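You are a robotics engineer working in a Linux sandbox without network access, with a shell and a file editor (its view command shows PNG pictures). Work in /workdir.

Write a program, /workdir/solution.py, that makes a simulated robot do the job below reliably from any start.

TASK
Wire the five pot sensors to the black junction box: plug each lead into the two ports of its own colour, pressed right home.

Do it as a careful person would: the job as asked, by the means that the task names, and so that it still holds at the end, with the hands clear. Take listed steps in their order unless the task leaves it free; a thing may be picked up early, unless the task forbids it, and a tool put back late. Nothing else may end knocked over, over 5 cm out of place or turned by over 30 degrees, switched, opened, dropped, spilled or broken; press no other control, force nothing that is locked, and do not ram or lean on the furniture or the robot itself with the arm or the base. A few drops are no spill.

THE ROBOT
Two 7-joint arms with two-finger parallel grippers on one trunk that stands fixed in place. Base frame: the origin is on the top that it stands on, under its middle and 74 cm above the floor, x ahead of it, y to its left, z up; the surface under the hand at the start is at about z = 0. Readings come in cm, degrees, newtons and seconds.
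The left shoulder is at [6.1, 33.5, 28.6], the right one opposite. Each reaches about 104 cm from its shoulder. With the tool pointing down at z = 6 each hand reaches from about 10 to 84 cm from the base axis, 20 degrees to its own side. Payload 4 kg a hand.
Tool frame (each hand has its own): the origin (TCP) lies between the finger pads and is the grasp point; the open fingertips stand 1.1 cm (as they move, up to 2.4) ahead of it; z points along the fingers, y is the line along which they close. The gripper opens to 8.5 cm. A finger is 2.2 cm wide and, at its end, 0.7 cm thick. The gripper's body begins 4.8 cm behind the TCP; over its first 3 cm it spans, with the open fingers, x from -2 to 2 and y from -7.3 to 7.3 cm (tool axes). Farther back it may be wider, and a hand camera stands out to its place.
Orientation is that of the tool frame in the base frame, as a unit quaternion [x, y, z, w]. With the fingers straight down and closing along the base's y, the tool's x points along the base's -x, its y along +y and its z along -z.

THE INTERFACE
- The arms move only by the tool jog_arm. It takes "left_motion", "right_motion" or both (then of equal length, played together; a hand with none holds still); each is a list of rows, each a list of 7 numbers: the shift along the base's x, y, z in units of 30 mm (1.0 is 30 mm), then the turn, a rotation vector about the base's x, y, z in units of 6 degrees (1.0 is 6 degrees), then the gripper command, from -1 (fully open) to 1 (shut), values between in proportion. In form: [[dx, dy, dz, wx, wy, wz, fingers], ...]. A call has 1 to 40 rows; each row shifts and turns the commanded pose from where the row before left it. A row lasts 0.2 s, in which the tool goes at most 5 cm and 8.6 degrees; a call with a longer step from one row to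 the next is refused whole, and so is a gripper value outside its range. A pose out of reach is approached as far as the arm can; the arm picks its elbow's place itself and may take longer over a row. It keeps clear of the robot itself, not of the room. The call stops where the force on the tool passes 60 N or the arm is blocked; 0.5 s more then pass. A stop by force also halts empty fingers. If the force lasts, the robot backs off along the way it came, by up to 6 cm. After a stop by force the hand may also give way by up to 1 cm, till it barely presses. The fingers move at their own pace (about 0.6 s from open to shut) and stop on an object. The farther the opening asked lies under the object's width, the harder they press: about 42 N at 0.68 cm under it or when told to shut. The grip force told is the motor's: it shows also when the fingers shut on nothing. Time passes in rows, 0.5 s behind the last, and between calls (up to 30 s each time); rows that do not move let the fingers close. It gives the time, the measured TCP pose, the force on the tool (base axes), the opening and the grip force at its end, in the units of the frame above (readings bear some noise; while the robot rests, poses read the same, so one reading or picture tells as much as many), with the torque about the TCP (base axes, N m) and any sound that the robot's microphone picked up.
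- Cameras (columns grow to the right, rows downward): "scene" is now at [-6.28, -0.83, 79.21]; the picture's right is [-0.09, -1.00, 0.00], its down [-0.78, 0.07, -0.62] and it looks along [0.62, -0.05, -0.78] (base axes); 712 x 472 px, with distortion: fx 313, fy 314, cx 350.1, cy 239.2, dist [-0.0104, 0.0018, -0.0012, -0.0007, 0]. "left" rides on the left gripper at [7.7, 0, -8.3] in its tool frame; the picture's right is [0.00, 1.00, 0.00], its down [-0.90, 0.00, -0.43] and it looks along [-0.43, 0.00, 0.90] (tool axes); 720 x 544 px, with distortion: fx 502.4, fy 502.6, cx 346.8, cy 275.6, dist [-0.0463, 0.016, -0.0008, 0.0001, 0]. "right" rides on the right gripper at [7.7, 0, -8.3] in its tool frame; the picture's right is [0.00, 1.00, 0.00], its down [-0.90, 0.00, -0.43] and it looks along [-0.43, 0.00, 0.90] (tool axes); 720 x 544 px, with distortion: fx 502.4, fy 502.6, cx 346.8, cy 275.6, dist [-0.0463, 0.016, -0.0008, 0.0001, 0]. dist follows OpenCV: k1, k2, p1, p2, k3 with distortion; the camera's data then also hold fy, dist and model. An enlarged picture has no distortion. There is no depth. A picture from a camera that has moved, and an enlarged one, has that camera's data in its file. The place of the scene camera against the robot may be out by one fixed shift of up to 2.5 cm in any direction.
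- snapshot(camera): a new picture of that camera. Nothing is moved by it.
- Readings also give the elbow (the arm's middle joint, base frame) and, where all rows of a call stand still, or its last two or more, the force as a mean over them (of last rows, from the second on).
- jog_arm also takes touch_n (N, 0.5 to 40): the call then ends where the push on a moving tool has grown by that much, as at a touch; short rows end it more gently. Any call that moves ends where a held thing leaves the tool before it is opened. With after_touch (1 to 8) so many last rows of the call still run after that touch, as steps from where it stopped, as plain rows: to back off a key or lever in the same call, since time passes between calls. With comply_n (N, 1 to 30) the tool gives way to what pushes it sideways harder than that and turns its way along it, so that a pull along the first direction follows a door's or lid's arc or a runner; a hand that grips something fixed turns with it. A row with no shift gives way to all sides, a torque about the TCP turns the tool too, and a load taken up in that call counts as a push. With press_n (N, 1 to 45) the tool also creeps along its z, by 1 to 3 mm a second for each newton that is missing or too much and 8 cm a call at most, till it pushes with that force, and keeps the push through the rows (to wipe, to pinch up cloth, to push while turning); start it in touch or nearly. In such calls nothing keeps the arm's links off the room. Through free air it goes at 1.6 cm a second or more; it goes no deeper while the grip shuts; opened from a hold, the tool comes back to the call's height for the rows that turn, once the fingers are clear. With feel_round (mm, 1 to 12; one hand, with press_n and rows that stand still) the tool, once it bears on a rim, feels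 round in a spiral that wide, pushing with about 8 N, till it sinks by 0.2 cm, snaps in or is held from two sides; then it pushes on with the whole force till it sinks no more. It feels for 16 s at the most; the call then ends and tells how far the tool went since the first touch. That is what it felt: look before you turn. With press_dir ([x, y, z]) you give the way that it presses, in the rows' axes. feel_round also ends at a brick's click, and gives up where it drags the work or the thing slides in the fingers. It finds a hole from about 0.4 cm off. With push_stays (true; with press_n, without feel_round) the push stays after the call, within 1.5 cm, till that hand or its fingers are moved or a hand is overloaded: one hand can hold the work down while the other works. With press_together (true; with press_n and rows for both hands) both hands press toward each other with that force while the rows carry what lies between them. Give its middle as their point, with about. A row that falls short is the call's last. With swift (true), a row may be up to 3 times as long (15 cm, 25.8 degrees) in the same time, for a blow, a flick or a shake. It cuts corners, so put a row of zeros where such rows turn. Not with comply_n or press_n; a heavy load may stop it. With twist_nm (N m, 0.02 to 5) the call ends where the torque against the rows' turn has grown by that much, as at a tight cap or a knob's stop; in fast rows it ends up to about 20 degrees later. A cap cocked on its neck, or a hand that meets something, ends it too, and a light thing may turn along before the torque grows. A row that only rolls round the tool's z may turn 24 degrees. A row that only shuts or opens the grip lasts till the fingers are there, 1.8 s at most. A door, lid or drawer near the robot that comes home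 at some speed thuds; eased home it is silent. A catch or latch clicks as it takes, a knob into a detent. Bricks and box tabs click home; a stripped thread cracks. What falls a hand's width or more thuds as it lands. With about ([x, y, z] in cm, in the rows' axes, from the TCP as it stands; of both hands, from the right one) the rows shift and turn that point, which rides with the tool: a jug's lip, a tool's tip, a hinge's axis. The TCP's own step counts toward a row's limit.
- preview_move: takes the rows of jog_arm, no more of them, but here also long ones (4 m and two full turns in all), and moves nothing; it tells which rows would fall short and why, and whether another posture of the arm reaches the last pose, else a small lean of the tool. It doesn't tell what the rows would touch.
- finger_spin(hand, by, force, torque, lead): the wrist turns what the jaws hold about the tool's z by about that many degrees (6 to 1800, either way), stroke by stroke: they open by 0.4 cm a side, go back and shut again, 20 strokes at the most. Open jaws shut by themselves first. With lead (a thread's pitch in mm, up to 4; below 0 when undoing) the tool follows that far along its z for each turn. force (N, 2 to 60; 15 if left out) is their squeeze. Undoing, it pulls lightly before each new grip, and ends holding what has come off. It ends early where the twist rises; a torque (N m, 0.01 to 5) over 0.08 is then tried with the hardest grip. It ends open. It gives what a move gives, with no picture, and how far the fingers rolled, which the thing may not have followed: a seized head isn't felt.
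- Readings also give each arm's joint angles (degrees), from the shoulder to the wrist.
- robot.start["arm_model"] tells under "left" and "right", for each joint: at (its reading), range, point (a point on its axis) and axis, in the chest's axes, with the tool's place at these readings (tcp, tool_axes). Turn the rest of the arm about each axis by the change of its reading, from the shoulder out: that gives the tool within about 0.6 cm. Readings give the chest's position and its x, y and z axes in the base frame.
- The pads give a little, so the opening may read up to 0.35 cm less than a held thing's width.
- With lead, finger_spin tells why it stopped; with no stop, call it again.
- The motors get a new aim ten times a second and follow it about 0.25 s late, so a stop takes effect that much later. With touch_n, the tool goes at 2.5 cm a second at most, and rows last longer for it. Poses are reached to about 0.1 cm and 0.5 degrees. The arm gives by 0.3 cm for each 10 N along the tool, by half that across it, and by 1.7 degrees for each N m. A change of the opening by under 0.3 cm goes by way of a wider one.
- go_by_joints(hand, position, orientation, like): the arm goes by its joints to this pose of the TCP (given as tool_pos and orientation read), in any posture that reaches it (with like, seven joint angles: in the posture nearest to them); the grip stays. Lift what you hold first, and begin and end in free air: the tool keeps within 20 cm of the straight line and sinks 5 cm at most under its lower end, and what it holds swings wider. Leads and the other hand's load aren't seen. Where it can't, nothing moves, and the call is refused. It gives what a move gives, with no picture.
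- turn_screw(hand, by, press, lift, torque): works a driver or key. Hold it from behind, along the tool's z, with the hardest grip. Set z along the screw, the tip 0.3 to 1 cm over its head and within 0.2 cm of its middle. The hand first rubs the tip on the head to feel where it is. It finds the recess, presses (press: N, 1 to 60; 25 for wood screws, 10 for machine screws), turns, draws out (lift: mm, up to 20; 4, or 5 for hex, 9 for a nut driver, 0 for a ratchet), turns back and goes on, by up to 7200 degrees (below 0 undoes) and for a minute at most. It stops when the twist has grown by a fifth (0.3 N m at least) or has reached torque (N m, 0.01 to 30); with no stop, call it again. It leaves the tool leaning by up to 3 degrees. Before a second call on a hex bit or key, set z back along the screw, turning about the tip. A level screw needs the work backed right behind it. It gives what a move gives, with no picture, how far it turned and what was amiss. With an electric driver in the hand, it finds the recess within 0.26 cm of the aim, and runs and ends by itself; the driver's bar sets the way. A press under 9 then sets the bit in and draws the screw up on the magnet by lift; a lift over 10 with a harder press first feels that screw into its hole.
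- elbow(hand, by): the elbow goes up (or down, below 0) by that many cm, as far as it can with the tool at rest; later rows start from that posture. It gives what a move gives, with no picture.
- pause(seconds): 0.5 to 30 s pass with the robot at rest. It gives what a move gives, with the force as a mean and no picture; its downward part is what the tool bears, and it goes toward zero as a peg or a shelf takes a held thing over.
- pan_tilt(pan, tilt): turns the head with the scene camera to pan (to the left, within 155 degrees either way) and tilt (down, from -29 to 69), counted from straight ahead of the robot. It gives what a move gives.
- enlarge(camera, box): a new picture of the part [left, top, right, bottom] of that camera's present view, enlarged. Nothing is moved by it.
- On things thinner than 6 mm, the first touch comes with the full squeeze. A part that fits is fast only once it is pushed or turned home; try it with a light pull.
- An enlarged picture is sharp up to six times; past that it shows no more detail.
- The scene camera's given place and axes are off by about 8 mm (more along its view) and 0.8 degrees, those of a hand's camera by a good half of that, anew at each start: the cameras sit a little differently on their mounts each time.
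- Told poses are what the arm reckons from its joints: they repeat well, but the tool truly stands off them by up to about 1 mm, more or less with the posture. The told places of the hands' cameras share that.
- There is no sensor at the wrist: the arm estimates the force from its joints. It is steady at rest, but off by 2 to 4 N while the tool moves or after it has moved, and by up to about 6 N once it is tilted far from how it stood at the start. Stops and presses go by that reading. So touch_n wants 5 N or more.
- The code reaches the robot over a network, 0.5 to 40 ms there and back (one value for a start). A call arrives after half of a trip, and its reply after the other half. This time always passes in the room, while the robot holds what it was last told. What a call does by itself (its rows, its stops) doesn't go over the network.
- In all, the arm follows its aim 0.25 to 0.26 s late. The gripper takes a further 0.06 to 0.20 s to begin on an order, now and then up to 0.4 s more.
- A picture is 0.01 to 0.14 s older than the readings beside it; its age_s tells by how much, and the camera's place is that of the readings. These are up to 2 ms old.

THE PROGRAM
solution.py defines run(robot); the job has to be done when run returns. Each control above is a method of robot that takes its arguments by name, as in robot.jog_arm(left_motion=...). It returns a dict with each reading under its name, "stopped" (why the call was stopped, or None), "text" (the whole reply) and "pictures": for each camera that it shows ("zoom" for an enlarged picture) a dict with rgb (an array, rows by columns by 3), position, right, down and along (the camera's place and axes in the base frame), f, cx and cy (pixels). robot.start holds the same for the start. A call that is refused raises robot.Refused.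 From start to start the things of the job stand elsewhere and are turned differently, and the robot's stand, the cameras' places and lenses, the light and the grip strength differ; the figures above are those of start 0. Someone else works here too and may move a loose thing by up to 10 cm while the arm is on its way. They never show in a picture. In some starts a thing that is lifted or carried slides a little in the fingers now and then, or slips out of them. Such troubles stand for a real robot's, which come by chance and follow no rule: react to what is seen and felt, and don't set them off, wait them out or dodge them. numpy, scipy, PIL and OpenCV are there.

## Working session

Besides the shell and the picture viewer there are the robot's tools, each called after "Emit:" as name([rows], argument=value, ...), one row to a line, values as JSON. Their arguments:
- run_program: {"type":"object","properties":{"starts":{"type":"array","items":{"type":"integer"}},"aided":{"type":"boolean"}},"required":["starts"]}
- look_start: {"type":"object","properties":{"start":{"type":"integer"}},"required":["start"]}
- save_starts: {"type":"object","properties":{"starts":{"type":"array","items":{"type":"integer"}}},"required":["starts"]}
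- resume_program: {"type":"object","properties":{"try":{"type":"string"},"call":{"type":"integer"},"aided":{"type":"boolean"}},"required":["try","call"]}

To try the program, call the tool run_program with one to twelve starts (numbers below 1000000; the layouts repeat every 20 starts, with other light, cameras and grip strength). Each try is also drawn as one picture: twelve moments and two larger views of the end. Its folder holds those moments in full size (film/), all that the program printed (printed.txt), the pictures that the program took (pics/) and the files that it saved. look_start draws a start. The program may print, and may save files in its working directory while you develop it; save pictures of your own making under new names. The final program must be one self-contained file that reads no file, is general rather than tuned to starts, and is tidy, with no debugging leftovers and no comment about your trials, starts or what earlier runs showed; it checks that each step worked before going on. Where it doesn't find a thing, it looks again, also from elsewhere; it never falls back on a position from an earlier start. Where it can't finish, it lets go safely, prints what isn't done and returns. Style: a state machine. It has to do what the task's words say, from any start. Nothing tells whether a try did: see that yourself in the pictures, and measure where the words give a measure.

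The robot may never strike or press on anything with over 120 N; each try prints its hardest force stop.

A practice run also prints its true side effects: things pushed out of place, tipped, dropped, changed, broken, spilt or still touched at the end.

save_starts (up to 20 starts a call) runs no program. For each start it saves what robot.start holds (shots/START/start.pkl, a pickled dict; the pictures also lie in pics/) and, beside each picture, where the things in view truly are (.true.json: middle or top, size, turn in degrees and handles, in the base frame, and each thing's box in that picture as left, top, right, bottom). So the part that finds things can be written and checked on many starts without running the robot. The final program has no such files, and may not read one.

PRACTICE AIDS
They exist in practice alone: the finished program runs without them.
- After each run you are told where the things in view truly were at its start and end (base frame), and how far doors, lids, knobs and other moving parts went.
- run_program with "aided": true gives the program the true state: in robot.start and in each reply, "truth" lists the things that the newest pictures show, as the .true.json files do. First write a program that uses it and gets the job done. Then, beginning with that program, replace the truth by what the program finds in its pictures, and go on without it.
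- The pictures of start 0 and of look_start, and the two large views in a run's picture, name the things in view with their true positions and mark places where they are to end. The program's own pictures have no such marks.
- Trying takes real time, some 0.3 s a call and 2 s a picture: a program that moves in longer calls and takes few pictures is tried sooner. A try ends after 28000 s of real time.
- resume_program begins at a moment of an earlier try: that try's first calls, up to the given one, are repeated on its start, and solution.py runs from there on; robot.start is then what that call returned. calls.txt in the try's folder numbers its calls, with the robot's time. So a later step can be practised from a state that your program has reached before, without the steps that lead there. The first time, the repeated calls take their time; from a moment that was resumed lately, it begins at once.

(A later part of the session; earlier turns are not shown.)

```bash
cd /workdir && cat src/h_job.py
```

```text
# --------------------------------------------------------------------------- the job

GRIP_TILT = 35.0
SLANT_GRIP = Plug(np.array([0.62, 0.0, 1.88]), heading(90 - GRIP_TILT)[[0, 2, 1]])
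PICK_OPENING, TAKE_OPENING, RELEASE_OPENING = 2.8, 4.0, 2.6
KEEP_AZIMUTH = {"left": -100.0, "right": 0.0}
ROW = {"left": "junction box", "right": "sensor"}


def is_slanted(grip):
    return angle_between(grip.axis, SLANT_GRIP.axis) < 20


def pose_for(grip, plug, azimuth):
    """The tool's pose, heading about `azimuth`, in which a plug held by that grip lies where `plug` is."""
    R = slant(azimuth, GRIP_TILT)
    now = R @ grip.axis
    R = turn(np.cross(now, plug.axis) / np.sinc(angle_between(now, plug.axis) / 180)) @ R
    return plug.centre - R @ grip.centre, R


def backed(pose, distance):
    return pose[0] - distance * pose[1][:, 2], pose[1]


def raised(pose, height):
    return pose[0] + height * UP, pose[1]


def upright(tip):
    return Plug(tip + PIN_END * UP, -UP)


def hanging_pose(grip, spot, toward):
    """The pose from which a lead's free plug just touches the spot, with the cable leaving `toward` an azimuth."""
    out, height = (4.4, 35.9) if is_slanted(grip) else (7.7, 39.5)
    azimuth = toward if grip.axis[0] > 0 else toward + 180
    return spot - out * heading(toward) + height * UP, slant(azimuth, 0)


def watch_pose(spot, azimuth):
    """The pose from which a hand looks at the spot where it is to take a standing plug."""
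    return spot - 9 * heading(azimuth) + 13 * UP, slant(azimuth, 30)


def flat_grasp(plug, azimuth, pitch, roll):
    """The pose in which the fingers take a lying plug from above, their tips just off the table."""
    R = slant(azimuth, pitch)
    R = turn(heading(azimuth) * np.radians(roll)) @ R
    lowest = np.abs(R[2]) @ [1.1, PICK_OPENING / 2 + 0.7, 2.4]
    return plug.centre + R[:, 2] * (lowest + 0.3 - plug.centre[2]) / R[2, 2], R


class Job:
    """The state machine. The left hand serves the junction box and the right hand the sensors. A plug can
    only be pushed in from a slanted grip, which a hand takes while the other hand stands it on its pin."""

    def __init__(self, robot):
        self.rig = Planner(robot)
        self.eyes = Eyes(self.rig)
        self.names, self.stands = None, {}
        self.colour = None
        self.held = {hand: None for hand in HANDS}
        self.seated = set()
        self.seen = {}
        self.missed = []
        self.troubles = {}

    def run(self):
        state = self.survey
        while state:
            try:
                state = state()
            except (Trouble, self.rig.robot.Refused) as trouble:
                print(f"{self.colour or 'survey'}, {state.__name__}: {trouble}")
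                self.troubles[self.colour] = self.troubles.get(self.colour, 0) + 1
                state = self.recover

    # ---- what is where

    def port(self, hand, colour=None):
        first = 5 if hand == "left" else 0
        return self.rig.board.ports[self.names.index(colour or self.colour, first)]

    def port_azimuth(self, hand):
        """The box hand leans along its row over the empty ports, the sensor hand back over the pots."""
        yaw = self.rig.board.yaw
        if hand == "left":
            return max(yaw - 90, -98)
        return min(yaw, bearing(self.port(hand) - 18 * heading(yaw) - self.rig.arm[hand].points[1]) - 22)

    def on_table(self, point):
        return self.rig.board.distance(point) > 0 and 12 < point[0] < 85 and self.rig.wall < point[1] < 85

    def holds_plug(self, hand):
        return self.rig.grip[hand] == 1 and 1.15 < self.rig.width(hand) < 1.65

    def note_plugs(self, view, colours):
        for colour in colours:
            plugs = self.eyes.sight(view, colour).lying(self.on_table)
            if len(plugs) > len(self.seen.get(colour, [])):
                self.seen[colour] = plugs

    def overviews(self, hand):
        """Poses from which the hand's camera covers its side of the table."""
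        y = self.rig.board.origin[1] + 40 if hand == "left" else self.rig.wall + 21
        return [self.eyes.aimed(hand, slant(180, tilt), np.array([x, y, 0]), 44) for x, tilt in ((57, -22), (40, -15))]

    def choose_stand(self, taker):
        """A spot before the board where the taker can get at a standing plug, and the azimuth it comes from."""
        giver, rig, options = OTHER[taker], self.rig, []
        ys, azimuths = ((-3, 3, -9), (-105, -120)) if taker == "left" else ((16, 10, 22, 4), (40, 50, 30))
        for (i, x), (j, y), (k, azimuth) in product(enumerate((31, 34, 28)), enumerate(ys), enumerate(azimuths)):
            spot = np.array([x, y, 0.0])
            cost = 0.4 * (i + j + k) + 2 * max(8 - rig.board.distance(spot), 0)
            if cost < min([option[0] for option in options], default=np.inf):
                cost += rig.posture(taker, watch_pose(spot, azimuth))[0] / 2
                taking, q = rig.posture(taker, pose_for(SLANT_GRIP, upright(spot), azimuth))
                if q is not None and cost < np.inf:
                    hang = raised(hanging_pose(Plug(UP, -heading(0)), spot, 90 * SIDE[taker]), 4)
                    options.append((cost + taking + rig.posture(giver, hang, rig.balls(taker, q))[0], spot, azimuth))
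        if not options:
            raise Trouble("no room before the board")
        return min(options, key=lambda option: option[0])[1:]

    def park(self, hand):
        """Take an empty hand out of the other arm's way."""
        place = [40.0, 48, 30] if hand == "left" else [36.0, -24, 30]
        self.rig.travel(hand, (np.array(place), slant(KEEP_AZIMUTH[hand], 0)), swivels=(20,) if hand == "left" else SWIVELS)

    # ---- states

    def survey(self):
        rig, eyes = self.rig, self.eyes
        scene = eyes.snapshot("scene")
        rig.board, match = find_board(scene)
        rig.wall = right_edge(scene)[0] + 1
        rig.set_both_fingers(TAKE_OPENING)
        rig.travel("right", (np.array([36.0, -24, 28]), slant(-60, 0)))
        if match < 0.3:
            rig.travel("left", (np.array([36.0, 34, 28]), slant(60, 0)))
            raise Trouble("the board does not show")
        middle, views, wide = rig.board.ports.mean(0), [], []
        for hand in HANDS:
            outward = bearing(middle - rig.arm[hand].points[1]) + 180
            for tilt, roll in ((30, 70), (15, 0), (30, -70)):
                rig.travel(hand, eyes.aimed(hand, slant(outward, -tilt) @ turn(UP * np.radians(roll)), middle, 34))
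                views.append(eyes.snapshot(hand))
            if hand == "right":
                rig.wall = right_edge(eyes.snapshot("scene"))[0] + 1
                rig.board, tints = eyes.calibrate(views)
                names = eyes.name_ports(tints)
            first, second = self.overviews(hand)
            rig.travel(hand, first)
            wide.append(eyes.snapshot(hand))
            rig.glide({hand: [second]})
            wide.append(eyes.snapshot(hand))
        edge, clearness = right_edge(wide[-1])
        if clearness > 0.3 and abs(edge - rig.wall) < 8:
            rig.wall = edge - 1
        for view in wide:
            self.note_plugs(view, TINTS)
        self.stands = {hand: self.choose_stand(hand) for hand in HANDS}
        self.names = names
        return self.next_lead

    def next_lead(self):
        """The box's ports are filled from right to left, so that the box hand has no plug in its way."""
        self.missed = []
        for self.colour in self.names[5:]:
            if self.troubles.get(self.colour, 0) < 8 and not all((self.colour, h) in self.seated for h in HANDS):
                return self.decide
        return self.finish

    def decide(self):
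        holders = [hand for hand in HANDS if self.held[hand]]
        seated = [hand for hand in HANDS if (self.colour, hand) in self.seated]
        if len(seated) == 2:
            return self.next_lead
        if not holders:
            return self.unplug if seated else self.pick_up
        if len(holders) + len(seated) == 1:
            return self.hand_over
        if not all(is_slanted(self.held[hand]) for hand in holders):
            return self.lay_down
        return self.plug_in

    def search(self):
        rig = self.rig
        self.seen.pop(self.colour, None)
        for hand in HANDS:
            for pose in self.overviews(hand):
                rig.travel(hand, pose)
                self.note_plugs(self.eyes.snapshot(hand), [self.colour])
                if self.seen.get(self.colour):
                    return self.pick_up
        raise Trouble("the lead is not to be seen")

    def best_grasp(self, hand, plugs, sight=None):
        """The plug that is easiest to take, and the pose for it."""
        rig, best = self.rig, (np.inf, None, None)
        for plug in plugs:
            base = (12 * sight.clutter(plug) if sight else 0) \
                + 5 * sum(np.linalg.norm(plug.centre - place) < 1.5 for place in self.missed) \
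                + 0.05 * np.linalg.norm(plug.centre - rig.pose(hand)[0])
            for flip, pitch, roll in product((0, 180), (0, 14, -14), (0, 9, -9)):
                cost = base + 0.012 * flip + 0.1 * abs(pitch) + 0.25 * abs(roll)
                if cost < best[0]:
                    pose = flat_grasp(plug, bearing(plug.axis) + flip, pitch, roll)
                    cost += rig.posture(hand, pose, swivels=(0, 15 * -SIDE[hand]))[0]
                    if cost < best[0] and rig.posture(hand, raised(pose, 11))[1] is not None:
                        best = (cost, plug, pose)
        if best[1] is None:
            raise Trouble("no plug of the lead is within reach")
        return best[1:]

    def pick_up(self):
        rig, eyes = self.rig, self.eyes
        if not self.seen.get(self.colour):
            return self.search
        plugs = self.seen[self.colour]
        hand = "left" if plugs[0].centre[1] > rig.board.origin[1] / 2 else "right"
        rig.set_fingers(hand, PICK_OPENING)
        plug, grasp = self.best_grasp(hand, plugs)
        for _ in range(3):
            rig.travel(hand, raised(grasp, 11))
            sight = eyes.sight(eyes.close_up(hand, plug.centre, 7), self.colour)
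            plugs = sight.lying(self.on_table)
            if not plugs:
                sight = eyes.sight(eyes.snapshot(hand), self.colour)
                plugs = sight.lying(self.on_table)
            if not plugs:
                return self.search
            self.seen[self.colour] = plugs
            plug, grasp = self.best_grasp(hand, plugs, sight)
            rig.travel(hand, raised(grasp, 11 if angle_between(grasp[1][:, 0], rig.pose(hand)[1][:, 0]) > 14 else 6))
            sight = eyes.sight(eyes.close_up(hand, plug.centre, 4), self.colour)
            close = sight.lying(lambda point: np.linalg.norm(point - plug.centre) < 1.5)
            if close:
                grasp = (grasp[0] + close[0].centre - plug.centre, grasp[1])
                break
        else:
            raise Trouble("the plug does not stay in view")
        self.missed.append(plug.centre)
        rig.glide({hand: [raised(grasp, 3), grasp]}, speed=8)
        rig.set_fingers(hand, 0)
        if not self.holds_plug(hand):
            raise Trouble("the fingers did not get the plug alone")
        self.held[hand] = close[0].seen_from(rig.pose(hand))
        self.seen.pop(self.colour)
        p, R = rig.pose(hand)
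        y = max(p[1], rig.wall + 15 if hand == "right" else 38)
        rig.glide({hand: [(p + 8 * UP, R), (np.array([min(p[0], 47), y, 33]), R), (np.array([33, y, 43.5]), R)]},
                  speed=14)
        return self.decide

    def carry_to_stand(self, giver, hang):
        rig = self.rig
        p, R = rig.pose(giver)
        if p[2] < 30:
            rig.glide({giver: [raised(hang, -3), raised(hang, 1.5)]}, speed=12)
        else:
            rig.travel(giver, raised(hang, 4), floor=34)

    def standing_plug(self, taker):
        """The plug at the taker's stand, from two pictures; None if it does not show or is not still."""
        rig, eyes = self.rig, self.eyes
        spot, azimuth = self.stands[taker]
        far = eyes.sight(eyes.close_up(taker, spot + PIN_END * UP, 8), self.colour)
        first = far.standing(spot)
        if not first:
            return None
        p, R = backed(pose_for(SLANT_GRIP, upright(first.tip), azimuth), 8)
        rig.glide({taker: [(p + 6 * heading(azimuth + 90 * SIDE[taker]), R)]})
        near = eyes.sight(eyes.close_up(taker, first.centre, 5), self.colour)
        second = near.standing(spot)
        if not second:
            return None
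        centre = crossing([far.view.position, near.view.position], [first.centre, second.centre])
        plug, share = fit_plug([far, near], Plug(centre, second.axis), lambda p: p.axis[:2] / 0.3)
        return plug if share > 0.5 and plug.tip[2] > -0.5 else None

    def hand_over(self):
        rig = self.rig
        giver = "left" if self.held["left"] else "right"
        taker = OTHER[giver]
        spot, azimuth = self.stands[taker]
        toward = KEEP_AZIMUTH[giver] if is_slanted(self.held[giver]) else 90 * SIDE[taker]
        hang = hanging_pose(self.held[giver], spot, toward)
        rig.set_fingers(taker, TAKE_OPENING)
        rig.travel(taker, watch_pose(spot, azimuth))
        self.carry_to_stand(giver, hang)
        for _ in range(4):
            rig.glide({giver: [raised(hang, 0.8)]}, speed=3)
            rig.glide({giver: [raised(hang, -0.8)]}, speed=0.8)
            plug = self.standing_plug(taker)
            if plug and plug.tip[2] < 0.25 and angle_between(plug.axis, -UP) < 22:
                break
            hang = raised(hang, -0.5 if not plug else 0.7 if plug.tip[2] < 0.25 else -plug.tip[2] - 0.8)
            rig.glide({taker: [watch_pose(spot, azimuth)]})
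        else:
            raise Trouble("the free plug does not stand still on its pin")
        plug = Plug(plug.centre - plug.tip[2] * UP, plug.axis)
        ahead = heading(azimuth)
        grasp = pose_for(SLANT_GRIP, Plug(plug.centre, unit(plug.axis - 0.35 * (plug.axis @ ahead) * ahead)), azimuth)
        rig.glide({taker: [backed(grasp, 5)]})
        rig.glide({taker: [grasp]}, speed=6)
        rig.set_fingers(taker, 0)
        if not self.holds_plug(taker):
            raise Trouble("the fingers did not get the standing plug")
        self.held[taker] = plug.seen_from(rig.pose(taker))
        self.held[taker] = self.grip_seen(taker, standing=True) or self.held[taker]
        aside = np.array([spot[0], spot[1] + 13 * SIDE[taker], 17])
        rig.glide({taker: [raised(backed(grasp, 5), 2)]})
        rig.travel(taker, (aside, slant(KEEP_AZIMUTH[taker], 0)))
        return self.decide

    def grip_seen(self, hand, standing=False):
        """How the plug sits between the fingers, by the hand's own camera; None if it does not show there.
        One picture tells no distance, so that comes from the table under the pin or from the grip as it was."""
        pose, (centre, axis) = self.rig.pose(hand), self.held[hand]
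        plug = Plug(centre * [1, 0, 1], unit(axis * [1, 0, 1])).carried(pose)
        sight = self.eyes.sight(self.eyes.close_up(hand, plug.centre, 3.4), self.colour)
        likeness, start = sight.best_near(plug.centre, plug.axis[None], np.outer(np.arange(-12, 13) / 10, plug.axis))
        closing = pose[1][:, 1]
        across = np.cross(closing, plug.axis)

        def prior(p):
            off = p.centre - plug.centre
            distance = p.tip[2] if standing else off @ across
            return np.array([off @ closing, p.axis @ closing, p.axis @ across, distance]) / 0.004

        plug, share = fit_plug([sight], start, prior, (0.3, 0.15))
        return plug.seen_from(pose) if likeness > 0.6 and share > 0.3 else None

    def lay_down(self):
        """The hand with the poorer grip lays its plug on its stand, to take it anew from there."""
        rig = self.rig
        hand = max(HANDS, key=lambda h: angle_between(self.held[h].axis, SLANT_GRIP.axis))
        keeper, spot, grip = OTHER[hand], self.stands[hand][0], self.held[hand]
        R = rig.pose(hand)[1]
        plug = grip.carried((np.zeros(3), R))
        down = spot - PIN_END * plug.axis * [1, 1, 0] - plug.centre
        down[2] = max(2.7, 0.3 - plug.tip[2])
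        aside = np.array([spot[0], spot[1] + 23 * SIDE[keeper], 19]), slant(KEEP_AZIMUTH[keeper], 0)
        rig.glide({keeper: [blend(rig.pose(keeper), aside, 0.5), aside],
                   hand: [raised(rig.pose(hand), -6), (down + 14 * UP, R), (down + 2 * UP, R)]})
        rig.glide({hand: [(down, R)]}, speed=5)
        self.held[hand] = None
        rig.set_fingers(hand, TAKE_OPENING)
        rig.glide({hand: [(down + 7 * UP, R), (down + [0, 8 * SIDE[hand], 13], R)]})
        return self.decide

    def port_pose(self, hand, height):
        """The pose that has the held plug's tip that far over its port."""
        return pose_for(self.held[hand], upright(self.port(hand) + height * UP), self.port_azimuth(hand))

    def plug_in(self):
        rig = self.rig
        hand = "left" if self.held["left"] else "right"
        over = self.port_pose(hand, 2.0)
        if hand == "left":
            wait = (self.port("left") + rig.board.axes @ [-23, -5, 15], slant(KEEP_AZIMUTH["right"], 0))
            ways = {"left": [backed(over, 16)], "right": [wait]}
            for h, sideways in (("left", 9), ("right", -4)):
                p, R = blend(rig.pose(h), ways[h][0], 0.3)
                ways[h].insert(0, (np.array([p[0], p[1] + sideways, max(p[2], 19)]), R))
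            rig.glide(ways)
        else:
            rig.travel(hand, backed(over, 13))
        rig.clutter = ARCH_HEIGHT
        rig.glide({hand: [over]}, speed=14)
        for attempt in range(3):
            self.held[hand] = self.grip_seen(hand) or self.held[hand]
            rig.glide({hand: [self.port_pose(hand, 1.0), self.port_pose(hand, 0.2)]}, speed=4)
            reply = rig.stay(hand, 3, press_n=24, press_dir=[0, 0, -1], feel_round=5)
            depth = (self.port(hand) - self.held[hand].carried(rig.pose(hand)).tip)[2]
            if "snap" in reply["text"] or depth > 0.8:
                break
            rig.glide({hand: [self.port_pose(hand, 2.0)]}, speed=6)
        else:
            raise Trouble(f"the plug does not go into the {ROW[hand]} port")
        self.held[hand] = None
        self.seated.add((self.colour, hand))
        rig.set_fingers(hand, RELEASE_OPENING)
        home = rig.pose(hand)
        rig.glide({hand: [backed(home, 5)]}, speed=10)
        self.plug_height(hand)
        rig.glide({hand: [backed(home, 18 if hand == "left" else 14)]})
        if hand == "left":
            self.park(hand)
        return self.decide

    def plug_height(self, hand):
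        """How far the plug's body stands off its port."""
        plug = Plug(self.port(hand) + BODY_END * UP, -UP)
        sight = self.eyes.sight(self.eyes.close_up(hand, plug.centre, 4), self.colour)
        likeness, start = sight.best_near(plug.centre, plug.axis[None], np.outer(np.arange(-3, 13) / 10, UP))
        found, share = fit_plug([sight], start, lambda p: [*(p.centre - plug.centre)[:2] / 0.05, *p.axis[:2] / 0.05])
        return found.centre[2] - plug.centre[2], likeness, share

    def unplug(self):
        return self.finish

    def recover(self):
        return self.finish

    def finish(self):
        return None


def run(robot):
    Job(robot).run()
```

```bash
cd /workdir && cat src/a_base.py src/b_kin.py src/c_rig.py src/f_plan.py
```

```text
from itertools import product
from typing import NamedTuple

import cv2
import numpy as np
from scipy import ndimage
from scipy.optimize import least_squares, linear_sum_assignment
from scipy.spatial.transform import Rotation

HANDS = ("left", "right")
OTHER = {"left": "right", "right": "left"}
SIDE = {"left": 1, "right": -1}
UP = np.array([0.0, 0.0, 1.0])


# --------------------------------------------------------------------------- geometry

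def unit(v):
    v = np.asarray(v, float)
    return v / np.linalg.norm(v, axis=-1, keepdims=True)


def turn(rotvec):
    return cv2.Rodrigues(np.asarray(rotvec, float))[0]


def rotvec(matrix):
    return Rotation.from_matrix(matrix).as_rotvec()


def heading(degrees):
    a = np.radians(degrees)
    return np.array([np.cos(a), np.sin(a), 0.0])


def bearing(v):
    return float(np.degrees(np.arctan2(v[1], v[0])))


def wrapped(degrees):
    return (degrees + 180.0) % 360.0 - 180.0


def angle_between(a, b):
    return float(np.degrees(np.arccos(np.clip(unit(a) @ unit(b), -1, 1))))


def slant(azimuth, tilt):
    """Tool axes: fingers `tilt` degrees off the vertical toward `azimuth`, camera underneath."""
    h, t = heading(azimuth), np.radians(tilt)
    z = h * np.sin(t) - UP * np.cos(t)
    x = -h * np.cos(t) - UP * np.sin(t)
    return np.column_stack([x, np.cross(z, x), z])


def blend(a, b, s):
    """The pose a share s of the way from pose a to pose b; a pose is (position, axes)."""
    return a[0] + s * (b[0] - a[0]), turn(s * rotvec(b[1] @ a[1].T)) @ a[1]


def crossing(starts, ends):
    """The point nearest to the lines through these pairs of points."""
    across = [np.eye(3) - np.outer(d, d) for d in unit(np.subtract(ends, starts))]
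    return np.linalg.solve(sum(across), sum(a @ start for a, start in zip(across, starts)))


# --------------------------------------------------------------------------- arm model

class Kinematics:
    """One arm's joints: where they put the tool, and which postures reach a pose."""

    def __init__(self, start, hand):
        model = start["arm_model"][hand]
        chest = np.array(start["chest position"])
        self.zero = np.radians(model["at"])
        self.low, self.high = np.radians(model["range"]).T
        self.points = np.array(model["point"]) + chest
        self.axes = unit(model["axis"])
        self.tcp = np.array(model["tcp"]) + chest
        self.tool = Rotation.from_matrix(np.array(model["tool_axes"]).T).as_matrix()

    def chain(self, q):
        """Tool position, tool axes, joint points and joint axes at the angles q."""
        R, t, points, axes = np.eye(3), np.zeros(3), [], []
        for point, axis, angle in zip(self.points, self.axes, q - self.zero):
            points.append(R @ point + t)
            axes.append(R @ axis)
            R = R @ turn(axis * angle)
            t = points[-1] - R @ point
        return R @ self.tcp + t, R @ self.tool, np.array(points), np.array(axes)

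    def _error(self, q, pose):
        p, R, points, axes = self.chain(q)
        error = np.r_[(pose[0] - p) / 100, cv2.Rodrigues(pose[1] @ R.T)[0].ravel()]
        return error, np.vstack([np.cross(axes, p - points).T / 100, axes.T]), points, axes

    def step_to(self, q, pose):
        """The posture after the least joint motion to a nearby pose, as jog_arm moves."""
        for _ in range(6):
            error, J, _, _ = self._error(q, pose)
            if np.linalg.norm(error) < 1e-3:
                return q
            q = q + J.T @ np.linalg.solve(J @ J.T + 1e-5 * np.eye(6), error)
        return None

    def margin(self, q):
        """Degrees left to the nearest joint limit."""
        return float(np.degrees(np.minimum(q - self.low, self.high - q).min()))

    def posture(self, pose, swivel=0.0):
        """Joint angles for a pose with the elbow up, or swung to the left by `swivel` degrees."""
        shoulder = self.points[1]
        upper, fore = np.linalg.norm(self.points[3] - shoulder), np.linalg.norm(self.points[5] - self.points[3])
        wrist = pose[0] - pose[1][:, 2] * np.linalg.norm(self.tcp - self.points[5])
        span = np.linalg.norm(wrist - shoulder)
        if not abs(upper - fore) + 5 < span < upper + fore - 0.5:
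            return None
        line = (wrist - shoulder) / span
        along = (upper ** 2 - fore ** 2 + span ** 2) / (2 * span)
        out = turn(-line * np.radians(swivel)) @ unit(UP - line * line[2])
        elbow = shoulder + along * line + np.sqrt(upper ** 2 - along ** 2) * out
        side = np.cross(line, out)
        q = np.radians([0.0, 30.0, 0.0, 90.0, 0.0, 60.0, 0.0])
        q[0] = np.radians(bearing(line)) * np.sign(self.axes[0][2])
        _, R, _, axes = self.chain(q)
        q[6] += rotvec(pose[1] @ R.T) @ axes[6]
        for _ in range(60):
            error, J, points, axes = self._error(q, pose)
            error = np.r_[error, side @ (elbow - points[3]) / 100]
            if np.linalg.norm(error) < 1e-4:
                q = (q + np.pi) % (2 * np.pi) - np.pi
                return q if self.margin(q) > 0 else None
            J = np.vstack([J, np.r_[np.cross(axes[:3], points[3] - points[:3]) @ side / 100, np.zeros(4)]])
            dq = np.linalg.solve(J.T @ J + 1e-5 * np.eye(7), J.T @ error)
            q = q + dq * min(1.0, 0.4 / np.abs(dq).max())
        return None


# --------------------------------------------------------------------------- moving

def grip_for(width):
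    return float(np.clip(1 - 2 * width / 8.5, -1, 1))


class Rig:
    """The robot with its latest readings."""

    def __init__(self, robot):
        self.robot = robot
        self.reading = robot.start
        self.arm = {h: Kinematics(robot.start, h) for h in HANDS}
        self.grip = {h: 1.0 if robot.start[h + "_finger_force"] > 5 else grip_for(self.width(h)) for h in HANDS}

    def call(self, control, **arguments):
        reply = getattr(self.robot, control)(**arguments)
        if "left_tool_pos" in reply:
            self.reading = reply
        return reply

    def pose(self, hand):
        return (np.array(self.reading[hand + "_tool_pos"], float),
                Rotation.from_quat(self.reading[hand + "_orientation"]).as_matrix())

    def joints(self, hand):
        return np.radians(self.reading[hand + "_joint angles"])

    def width(self, hand):
        return self.reading[hand + "_width"]

    def force(self, hand):
        return np.array(self.reading[hand + "_wrist_force"], float)

    def _sampled(self, ways, speed, spin):
        """Each hand's way through its poses, cut into rows of equal number that start and end gently."""
        legs = {}
        for hand, poses in ways.items():
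            poses = [self.pose(hand)] + list(poses)
            lengths = [max(np.linalg.norm(b[0] - a[0]) / speed,
                           np.degrees(np.linalg.norm(rotvec(b[1] @ a[1].T))) / spin, 1e-6)
                       for a, b in zip(poses, poses[1:])]
            legs[hand] = poses, lengths
        count = max(len(lengths) for _, lengths in legs.values())
        seconds = np.max([np.pad(lengths, (0, count - len(lengths))) for _, lengths in legs.values()], axis=0)
        marks = np.r_[0, np.cumsum(seconds)]
        rows = int(np.ceil(marks[-1] / 0.2 * 1.3))
        pace = np.minimum(1, np.minimum(np.arange(rows) + 0.5, rows - 0.5 - np.arange(rows)) / max(0.22 * rows, 0.5))
        places = np.interp(np.cumsum(pace) / pace.sum() * marks[-1], marks, np.arange(count + 1))
        sampled = {}
        for hand, (poses, _) in legs.items():
            poses = poses + [poses[-1]] * (count + 2 - len(poses))
            sampled[hand] = [poses[0]] + [blend(poses[int(s)], poses[int(s) + 1], s % 1) for s in places]
        return sampled

    def move(self, ways, speed=22.0, spin=40.0, **options):
        """Take each hand through its poses; returns why it was stopped, or None."""
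        rows = {}
        for hand, poses in self._sampled(ways, speed, spin).items():
            rows[hand] = [[*map(float, (b[0] - a[0]) / 3), *map(float, np.degrees(rotvec(b[1] @ a[1].T)) / 6),
                           self.grip[hand]] for a, b in zip(poses, poses[1:])]
        for first in range(0, len(next(iter(rows.values()))), 40):
            reply = self.call("jog_arm", **{h + "_motion": r[first:first + 40] for h, r in rows.items()}, **options)
            if reply["stopped"]:
                return reply["stopped"]
        return None

    def shift(self, hand, by, **options):
        p, R = self.pose(hand)
        return self.move({hand: [(p + by, R)]}, **options)

    def stay(self, hand, rows=1, **options):
        return self.call("jog_arm", **{hand + "_motion": [[0.0] * 6 + [self.grip[hand]]] * rows}, **options)

    def set_fingers(self, hand, width):
        if self.grip[hand] != grip_for(width):
            self.grip[hand] = grip_for(width)
            self.stay(hand)

    def set_both_fingers(self, width):
        self.grip = {hand: grip_for(width) for hand in HANDS}
        self.call("jog_arm", **{hand + "_motion": [[0.0] * 6 + [self.grip[hand]]] for hand in HANDS})

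    def go_by_joints(self, hand, pose, q):
        return self.call("go_by_joints", hand=hand, position=[float(v) for v in pose[0]],
                         orientation=[float(v) for v in Rotation.from_matrix(pose[1]).as_quat()],
                         like=[float(v) for v in np.degrees(q)])["stopped"]


# --------------------------------------------------------------------------- keeping clear

HAND_BALLS = np.array([  # x, y, z in the tool frame, and radius
    [0, 2.0, 1.2, 1.2], [0, -2.0, 1.2, 1.2], [0, 3.0, -2.2, 2.0], [0, -3.0, -2.2, 2.0],
    [0, 4.6, -6.5, 2.2], [0, -4.6, -6.5, 2.2], [-1, 0, -10.5, 4.8], [8.2, 0, -10.4, 2.8],
    [5, 2.2, -16.2, 3.8], [5, -2.2, -16.2, 3.8], [0, 0, -19, 4.6], [0, 0, -25, 4.6], [0, 0, -31, 5.3]])
TRUNK_BALLS = np.array([[-1.0, 0, z, 4.5] for z in range(4, 70, 6)] + [[-6.0, 0, 79, 9.0]])
SWIVELS = (0, 15, -15, 30, -30, 45, -45)
ARCH_HEIGHT = 22.0


class Trouble(Exception):
    """A step did not come off."""


class Planner(Rig):
    """Moves that keep the arms off the wall, the table, the board and each other."""

    def __init__(self, robot):
        super().__init__(robot)
        self.wall, self.board, self.clutter = -np.inf, None, 0.0

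    def balls(self, hand, q):
        """The arm as a chain of balls: the hand's first, those near the shoulder last."""
        p, R, points, _ = self.arm[hand].chain(q)
        share = np.linspace(0, 1, 7)[1:, None]
        centres = np.vstack([p + HAND_BALLS[:, :3] @ R.T, points[5] + share * (points[3] - points[5]),
                             points[3] + share * (points[1] - points[3]), points[0]])
        return centres, np.r_[HAND_BALLS[:, 3], [5.0] * 5, [6.0] * 4, [5.5] * 4]

    def gaps(self, hand, q, other):
        """Free space from the arm to the wall, the table, the board, the trunk and the other arm's balls."""
        centres, radii = self.balls(hand, q)
        between = lambda c, r: (np.linalg.norm(centres[:, None] - c, axis=-1) - radii[:, None] - r).min()
        return np.array([(centres[:, 1] - radii).min() - self.wall, (centres[:, 2] - radii).min(),
                         (self.board.distance(centres) - radii).min(),
                         between(TRUNK_BALLS[:, :3], TRUNK_BALLS[:, 3]), between(*other) if other else np.inf])

    def other_balls(self, hand):
        return self.balls(OTHER[hand], self.joints(OTHER[hand]))

    def posture(self, hand, pose, other=None, swivels=SWIVELS):
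        """The cost and the angles of the best posture for a pose; the cost is infinite if none is clear."""
        best = (np.inf, None)
        for swivel in swivels:
            q = self.arm[hand].posture(pose, swivel) if abs(swivel) / 15 < best[0] else None
            if q is None:
                continue
            gaps, margin = self.gaps(hand, q, other), self.arm[hand].margin(q)
            if margin < 4 or np.any(gaps < [0.7, -0.3, 0.3, 0.5, 1.0]):
                continue
            straight_wrist = max(32 - abs(np.degrees(q[5])), 0)
            cost = (abs(swivel) / 15 + max(20 - margin, 0) / 3 + straight_wrist / 3
                    + np.maximum([4, 0, 2, 4, 7] - gaps, 0).sum())
            best = min(best, (cost, q), key=lambda option: option[0])
        return best

    def _leg_cost(self, hand, a, b, other, floor):
        """Seconds for a move by the joints, plus a charge for passing close to things."""
        degrees = np.degrees(np.abs(b - a).max())
        postures = a + np.linspace(0, 1, int(degrees / 5) + 3)[:, None] * (b - a)
        gaps = np.array([self.gaps(hand, q, other) for q in postures])
        least = np.minimum([3.0, floor, 3.0, 1.0, 3.0], np.minimum(gaps[0], gaps[-1]) - 0.3)
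        brushes = np.mean([self.board.distance(self.arm[hand].chain(q)[0], self.clutter) < 4 for q in postures])
        return 1 + degrees / 20 * (1 + 2 * brushes) + 100 * np.maximum(least - gaps.min(0), 0).sum()

    def route(self, hand, pose, floor, swivels):
        """Postures that lead to a pose with the hand at least `floor` over the table on the way."""
        other, start = self.other_balls(hand), self.joints(hand)
        goal = self.posture(hand, pose, other, swivels)[1]
        if goal is None:
            raise Trouble(f"the {hand} hand cannot reach {np.round(pose[0])}")
        best = (self._leg_cost(hand, start, goal, other, floor), [goal])
        if best[0] > 1.5 + np.degrees(np.abs(goal - start).max()) / 20:
            here, height = self.pose(hand), max(floor + 3, ARCH_HEIGHT + 6)
            home = np.array([33.0, 24.0 * SIDE[hand], height])
            stations = [(np.r_[p[:2], max(p[2], height)], R) for p, R in (here, pose)]
            stations += [(home, R) for R in (here[1], pose[1])]
            first, last, home_first, home_last = [self.posture(hand, s, other)[1] for s in stations]
            for vias in ([first], [last], [home_first], [home_last], [first, last], [first, home_last],
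                         [home_first, last], [home_first, home_last]):
                if all(q is not None for q in vias):
                    way = [start, *vias, goal]
                    cost = sum(self._leg_cost(hand, a, b, other, floor) for a, b in zip(way, way[1:]))
                    best = min(best, (cost, way[1:]), key=lambda option: option[0])
        if best[0] > 150:
            raise Trouble(f"the {hand} hand has no clear way to {np.round(pose[0])}")
        return best[1]

    def glide(self, ways, **options):
        stopped = self.move(ways, **options)
        if stopped:
            raise Trouble(f"the move was stopped: {stopped}")

    def travel(self, hand, pose, floor=8.0, swivels=SWIVELS):
        here = self.pose(hand)
        if np.linalg.norm(pose[0] - here[0]) < 8 and np.linalg.norm(rotvec(pose[1] @ here[1].T)) < np.radians(15):
            return self.glide({hand: [pose]})
        route = self.route(hand, pose, floor, swivels)
        for q in route:
            stopped = self.go_by_joints(hand, pose if q is route[-1] else self.arm[hand].chain(q)[:2], q)
            if stopped:
                raise Trouble(f"the {hand} hand was stopped: {stopped}")
```

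```bash
cd /workdir && cat src/d_view.py src/e_board.py src/g_eyes.py
```

```text
# --------------------------------------------------------------------------- pictures

class View:
    """A picture with its camera. `mount` is how far the camera truly sits off its told place."""

    def __init__(self, picture, camera, mount):
        self.picture, self.camera, self.mount = picture, camera, mount
        self.rgb = picture["rgb"]
        told = np.column_stack([picture[k] for k in ("right", "down", "along")])
        self.position = picture["position"] + told @ mount[:3]
        self.axes = told @ turn(mount[3:])
        self.focal = np.array([picture["f"], picture.get("fy", picture["f"])], float)
        self.centre = np.array([picture["cx"], picture["cy"]], float)
        self.size = np.array(self.rgb.shape[1::-1])

    def mounted(self, mount):
        return View(self.picture, self.camera, mount)

    def project(self, points):
        local = (points - self.position) @ self.axes
        depth = np.maximum(local[..., 2], 1e-3)
        x, y = np.clip(local[..., 0] / depth, -4, 4), np.clip(local[..., 1] / depth, -4, 4)
        if self.picture.get("dist") is not None:
            k1, k2, p1, p2, k3 = self.picture["dist"]
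            r2 = np.minimum(x * x + y * y, 2.5)
            gain = 1 + r2 * (k1 + r2 * (k2 + r2 * k3))
            x, y = (x * gain + 2 * p1 * x * y + p2 * (r2 + 2 * x * x),
                    y * gain + 2 * p2 * x * y + p1 * (r2 + 2 * y * y))
        return np.stack([x, y], -1) * self.focal + self.centre

    def on_level(self, pixel, z):
        """The point at height z that shows at a pixel; None above the horizon."""
        aim = np.array(pixel, float)
        for _ in range(3):
            ray = self.axes @ np.r_[(aim - self.centre) / self.focal, 1]
            aim += pixel - self.project(self.position + ray)
        return self.position + ray * (z - self.position[2]) / ray[2] if ray[2] < -0.1 else None

    def shows(self, points, border=1):
        pixels = self.project(points)
        return np.all((pixels >= border) & (pixels <= self.size - 1 - border), axis=-1)

    def scale(self, point):
        """Pixels to a centimetre at that point."""
        return self.focal[0] / max((point - self.position) @ self.axes[:, 2], 1.0)

    def sample(self, points, layer=None):
        """The picture's colours, or a layer's values, where the points appear."""
        return pick_out(self.rgb.astype(np.float32) if layer is None else layer, self.project(points))


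def pick_out(layer, pixels):
    flat = pixels.reshape(-1, 2).astype(np.float32)
    rows = np.pad(flat, ((0, -len(flat) % 512), (0, 0))).reshape(-1, 512, 2)
    values = cv2.remap(layer, rows, None, cv2.INTER_LINEAR, borderMode=cv2.BORDER_REPLICATE)
    return values.reshape(-1, *layer.shape[2:])[:len(flat)].reshape(pixels.shape[:-1] + layer.shape[2:])


def level_grid(low, high, step, z):
    """Points of a level plane, rows along x and columns along y."""
    x, y = np.meshgrid(np.arange(low[0], high[0], step), np.arange(low[1], high[1], step), indexing="ij")
    return np.stack([x, y, np.full_like(x, z)], -1)


def ring(count):
    a = np.arange(count) * 2 * np.pi / count
    return np.stack([np.cos(a), np.sin(a), np.zeros(count)], -1)


def tint(rgb):
    """Colour without brightness: the three channels' logarithms less their mean."""
    logs = np.log(np.asarray(rgb, np.float32) + 8)
    return logs - logs.mean(-1, keepdims=True)


# --------------------------------------------------------------------------- the sensor board

PORTS = np.array([[-1.87, 6.49 * k, 4.0] for k in range(-2, 3)] + [[7.04, 4.66 * k, 3.8] for k in range(-2, 3)])
DISC_RADIUS = 1.385


class Board:
    """The board's place; its x runs from the pots to the junction box. Ports 0-4 are sensors', 5-9 the box's."""

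    def __init__(self, x, y, yaw):
        self.origin, self.yaw = np.array([x, y, 0.0]), yaw
        self.axes = turn(UP * np.radians(yaw))
        self.ports = self.origin + PORTS @ self.axes.T

    def distance(self, points, height=5.5):
        """How far points are from the box that holds the board up to that height."""
        local = (points - self.origin) @ self.axes
        return np.linalg.norm(np.maximum(np.abs(local) - [11, 16.5, height], 0), axis=-1)


def find_board(view):
    """The place where ten bright discs on a dark ground best match the ports, and the strength of the match."""
    step = 0.25
    grid = level_grid((15, -45), (85, 55), step, 3.9)
    bright = np.log(view.sample(grid).max(-1) + 8) * view.shows(grid)
    radius = np.hypot(*np.mgrid[-9:10, -9:10]) * step
    disc, ground = (radius > 0.5) & (radius < 1.15), (radius > 1.6) & (radius < 2.05)
    spots = cv2.filter2D(bright.astype(np.float32), -1, disc / disc.sum() - ground / ground.sum())
    spots = np.pad(np.clip(spots, -0.3, 0.6), 80)
    best = (-1.0, None)
    for yaw in np.arange(-90, 90, 1.5):
        offsets = np.rint(Board(0, 0, yaw).ports[:, :2] / step).astype(int) + 80
        match = sum(spots[i:i + grid.shape[0], j:j + grid.shape[1]] for i, j in offsets) / len(PORTS)
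        if match.max() > best[0]:
            best = (float(match.max()), Board(*grid.reshape(-1, 3)[match.argmax(), :2], yaw))
    return best[::-1]


def disc_centre(view, guess, slack):
    """The middle of the coloured disc within `slack` of a guess, from its rim; None if that is not seen."""
    spokes = ring(48)
    if not view.shows(guess + 1.5 * spokes).all():
        return None
    bright = view.rgb.max(2).astype(np.float32)
    for reach in (slack, 0.3):
        radii = np.arange(max(DISC_RADIUS - reach - 0.1, 0.3), DISC_RADIUS + reach + 0.1, 0.02)
        profile = view.sample(guess + spokes[:, None] * radii[:, None], bright)
        fall = profile[:, :-6] - profile[:, 6:]
        near = np.abs(np.arange(fall.shape[1]) - fall.argmax(1)[:, None]) < 8
        weight = np.maximum(fall - 0.5 * fall.max(1, keepdims=True), 0) * near + 1e-9
        rim = spokes[:, :2] * (weight @ radii[3:-3] / weight.sum(1))[:, None]
        fit = least_squares(lambda c: np.linalg.norm(rim - c[:2], axis=1) - c[2], [0, 0, DISC_RADIUS],
                            loss="cauchy", f_scale=0.04)
        guess = guess + [fit.x[0], fit.x[1], 0]
    on_rim = (np.abs(fit.fun) < 0.07) & (fall.max(1) > 4)
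    return guess if on_rim.mean() > 0.7 and abs(fit.x[2] - DISC_RADIUS) < 0.12 else None


def right_edge(view):
    """The y at which the wooden top ends on the right, where the wall stands."""
    grid = level_grid((15, -95), (68, -25), 0.25, 0.0)
    colour = tint(view.sample(grid))
    warmth = np.where(view.shows(grid), colour[..., 0] - colour[..., 2], np.nan)
    warmth = np.nanpercentile(np.vstack([warmth, np.zeros(warmth.shape[1])]), 75, axis=0)
    rise = np.convolve(warmth, np.r_[np.ones(12), -np.ones(12)] / 12, "valid")
    return grid[0, 12 + rise.argmax(), 1], rise.max()


# --------------------------------------------------------------------------- looking

class Eyes:
    """The cameras, with what is known of how they sit on their mounts."""

    def __init__(self, rig):
        self.rig = rig
        self.mounts = {camera: np.zeros(6) for camera in (*HANDS, "scene")}
        self.first = {camera: View(picture, camera, np.zeros(6))
                      for camera, picture in rig.robot.start["pictures"].items()}
        self.white, self.in_tool = {}, {}
        for hand in HANDS:
            p, R = rig.pose(hand)
            self.in_tool[hand] = R.T @ (self.first[hand].position - p), R.T @ self.first[hand].axes

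    def snapshot(self, camera):
        return View(self.rig.call("snapshot", camera=camera)["pictures"][camera], camera, self.mounts[camera])

    def expected(self, hand, pose):
        """The hand's camera as it stands at that pose of the tool."""
        offset, axes = self.in_tool[hand]
        right, down, along = (pose[1] @ axes).T
        return View(dict(self.first[hand].picture, position=pose[0] + pose[1] @ offset,
                         right=right, down=down, along=along), hand, self.mounts[hand])

    def close_up(self, hand, point, radius):
        """An enlarged picture of what lies within `radius` of a point."""
        view = self.expected(hand, self.rig.pose(hand))
        half = min(radius * view.scale(point) / view.size[1], 0.49) * view.size
        middle = np.clip(view.project(point), half + 1, view.size - half - 1)
        box = [int(v) for v in (*(middle - half), *(middle + half))]
        return View(self.rig.call("enlarge", camera=hand, box=box)["pictures"]["zoom"], hand, self.mounts[hand])

    def aimed(self, hand, axes, point, distance):
        """The pose with these axes in which the point shows, clear of the fingers, at that distance."""
        offset, camera = self.in_tool[hand]
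        return point - axes @ (offset + distance * camera @ unit([0, -0.12, 1])), axes

    def sight(self, view, colour):
        return Sight(view.mounted(self.mounts[view.camera]), colour, self.white[view.camera])

    def calibrate(self, views):
        """Fit the cameras' mounts and the board's place to the ports' discs; also returns the discs' tints."""
        guesses = [(view, *find_board(view)) for view in views]
        guesses = [(view, board) for view, board, match in guesses if match > 0.25]
        if any(sum(view.camera == hand for view, _ in guesses) < 2 for hand in HANDS):
            raise Trouble("the ports do not show in the hands' pictures")
        views, boards = zip(*guesses)
        x = np.r_[np.median([[*b.origin[:2], b.yaw] for b in boards], axis=0), *[self.mounts[h] for h in HANDS]]
        mount = lambda x, view: x[3:9] if view.camera == "left" else x[9:]
        for slack in (0.7, 0.3):
            seen = []
            for view, board in zip(views, boards):
                centres = [disc_centre(view, port, slack) for port in board.ports]
                found = [i for i, centre in enumerate(centres) if centre is not None]
                seen.append((found, view.project(np.array([centres[i] for i in found]).reshape(-1, 3))))

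            def misfit(x):
                ports = Board(*x[:3]).ports
                return np.concatenate([(view.mounted(mount(x, view)).project(ports[found]) - pixels).ravel()
                                       for view, (found, pixels) in zip(views, seen)]
                                      + [x[3:] * np.tile([1, 1, 1, 60, 60, 60], 2)])

            fit = least_squares(misfit, x, loss="soft_l1", x_scale="jac")
            x = fit.x
            views, boards = [view.mounted(mount(x, view)) for view in views], [Board(*x[:3])] * len(views)
        if np.sqrt(np.mean(fit.fun ** 2)) > 1.5:
            raise Trouble("the pictures of the board disagree")
        self.mounts.update(left=x[3:9], right=x[9:])
        tints = {hand: [[] for _ in PORTS] for hand in HANDS}
        for view, (found, _) in zip(views, seen):
            for i in found:
                tints[view.camera][i].append(np.median(tint(view.sample(boards[0].ports[i] + ring(24))), axis=0))
        return boards[0], tints

    def name_ports(self, tints):
        """Each port's colour; the white discs also give each camera's white."""
        boldest = [max(sum((tints[h][i] for h in HANDS), []), key=np.linalg.norm, default=None)
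                   for i in range(len(PORTS))]
        if any(hue is None for hue in boldest):
            raise Trouble("a port was not seen")
        names = []
        for row in (np.array(boldest[:5]), np.array(boldest[5:])):
            hues = row - min(row, key=np.linalg.norm)
            misfit = np.linalg.norm(hues[:, None] - 0.8 * np.array(list(TINTS.values())), axis=-1)
            names += [list(TINTS)[k] for k in linear_sum_assignment(misfit)[1]]
        for hand in HANDS:
            whites = [hue for name, hues in zip(names, tints[hand]) if name == "white" for hue in hues]
            if not whites:
                raise Trouble(f"the {hand} camera saw no white port")
            self.white[hand] = np.median(whites, axis=0).astype(np.float32)
        return names
```

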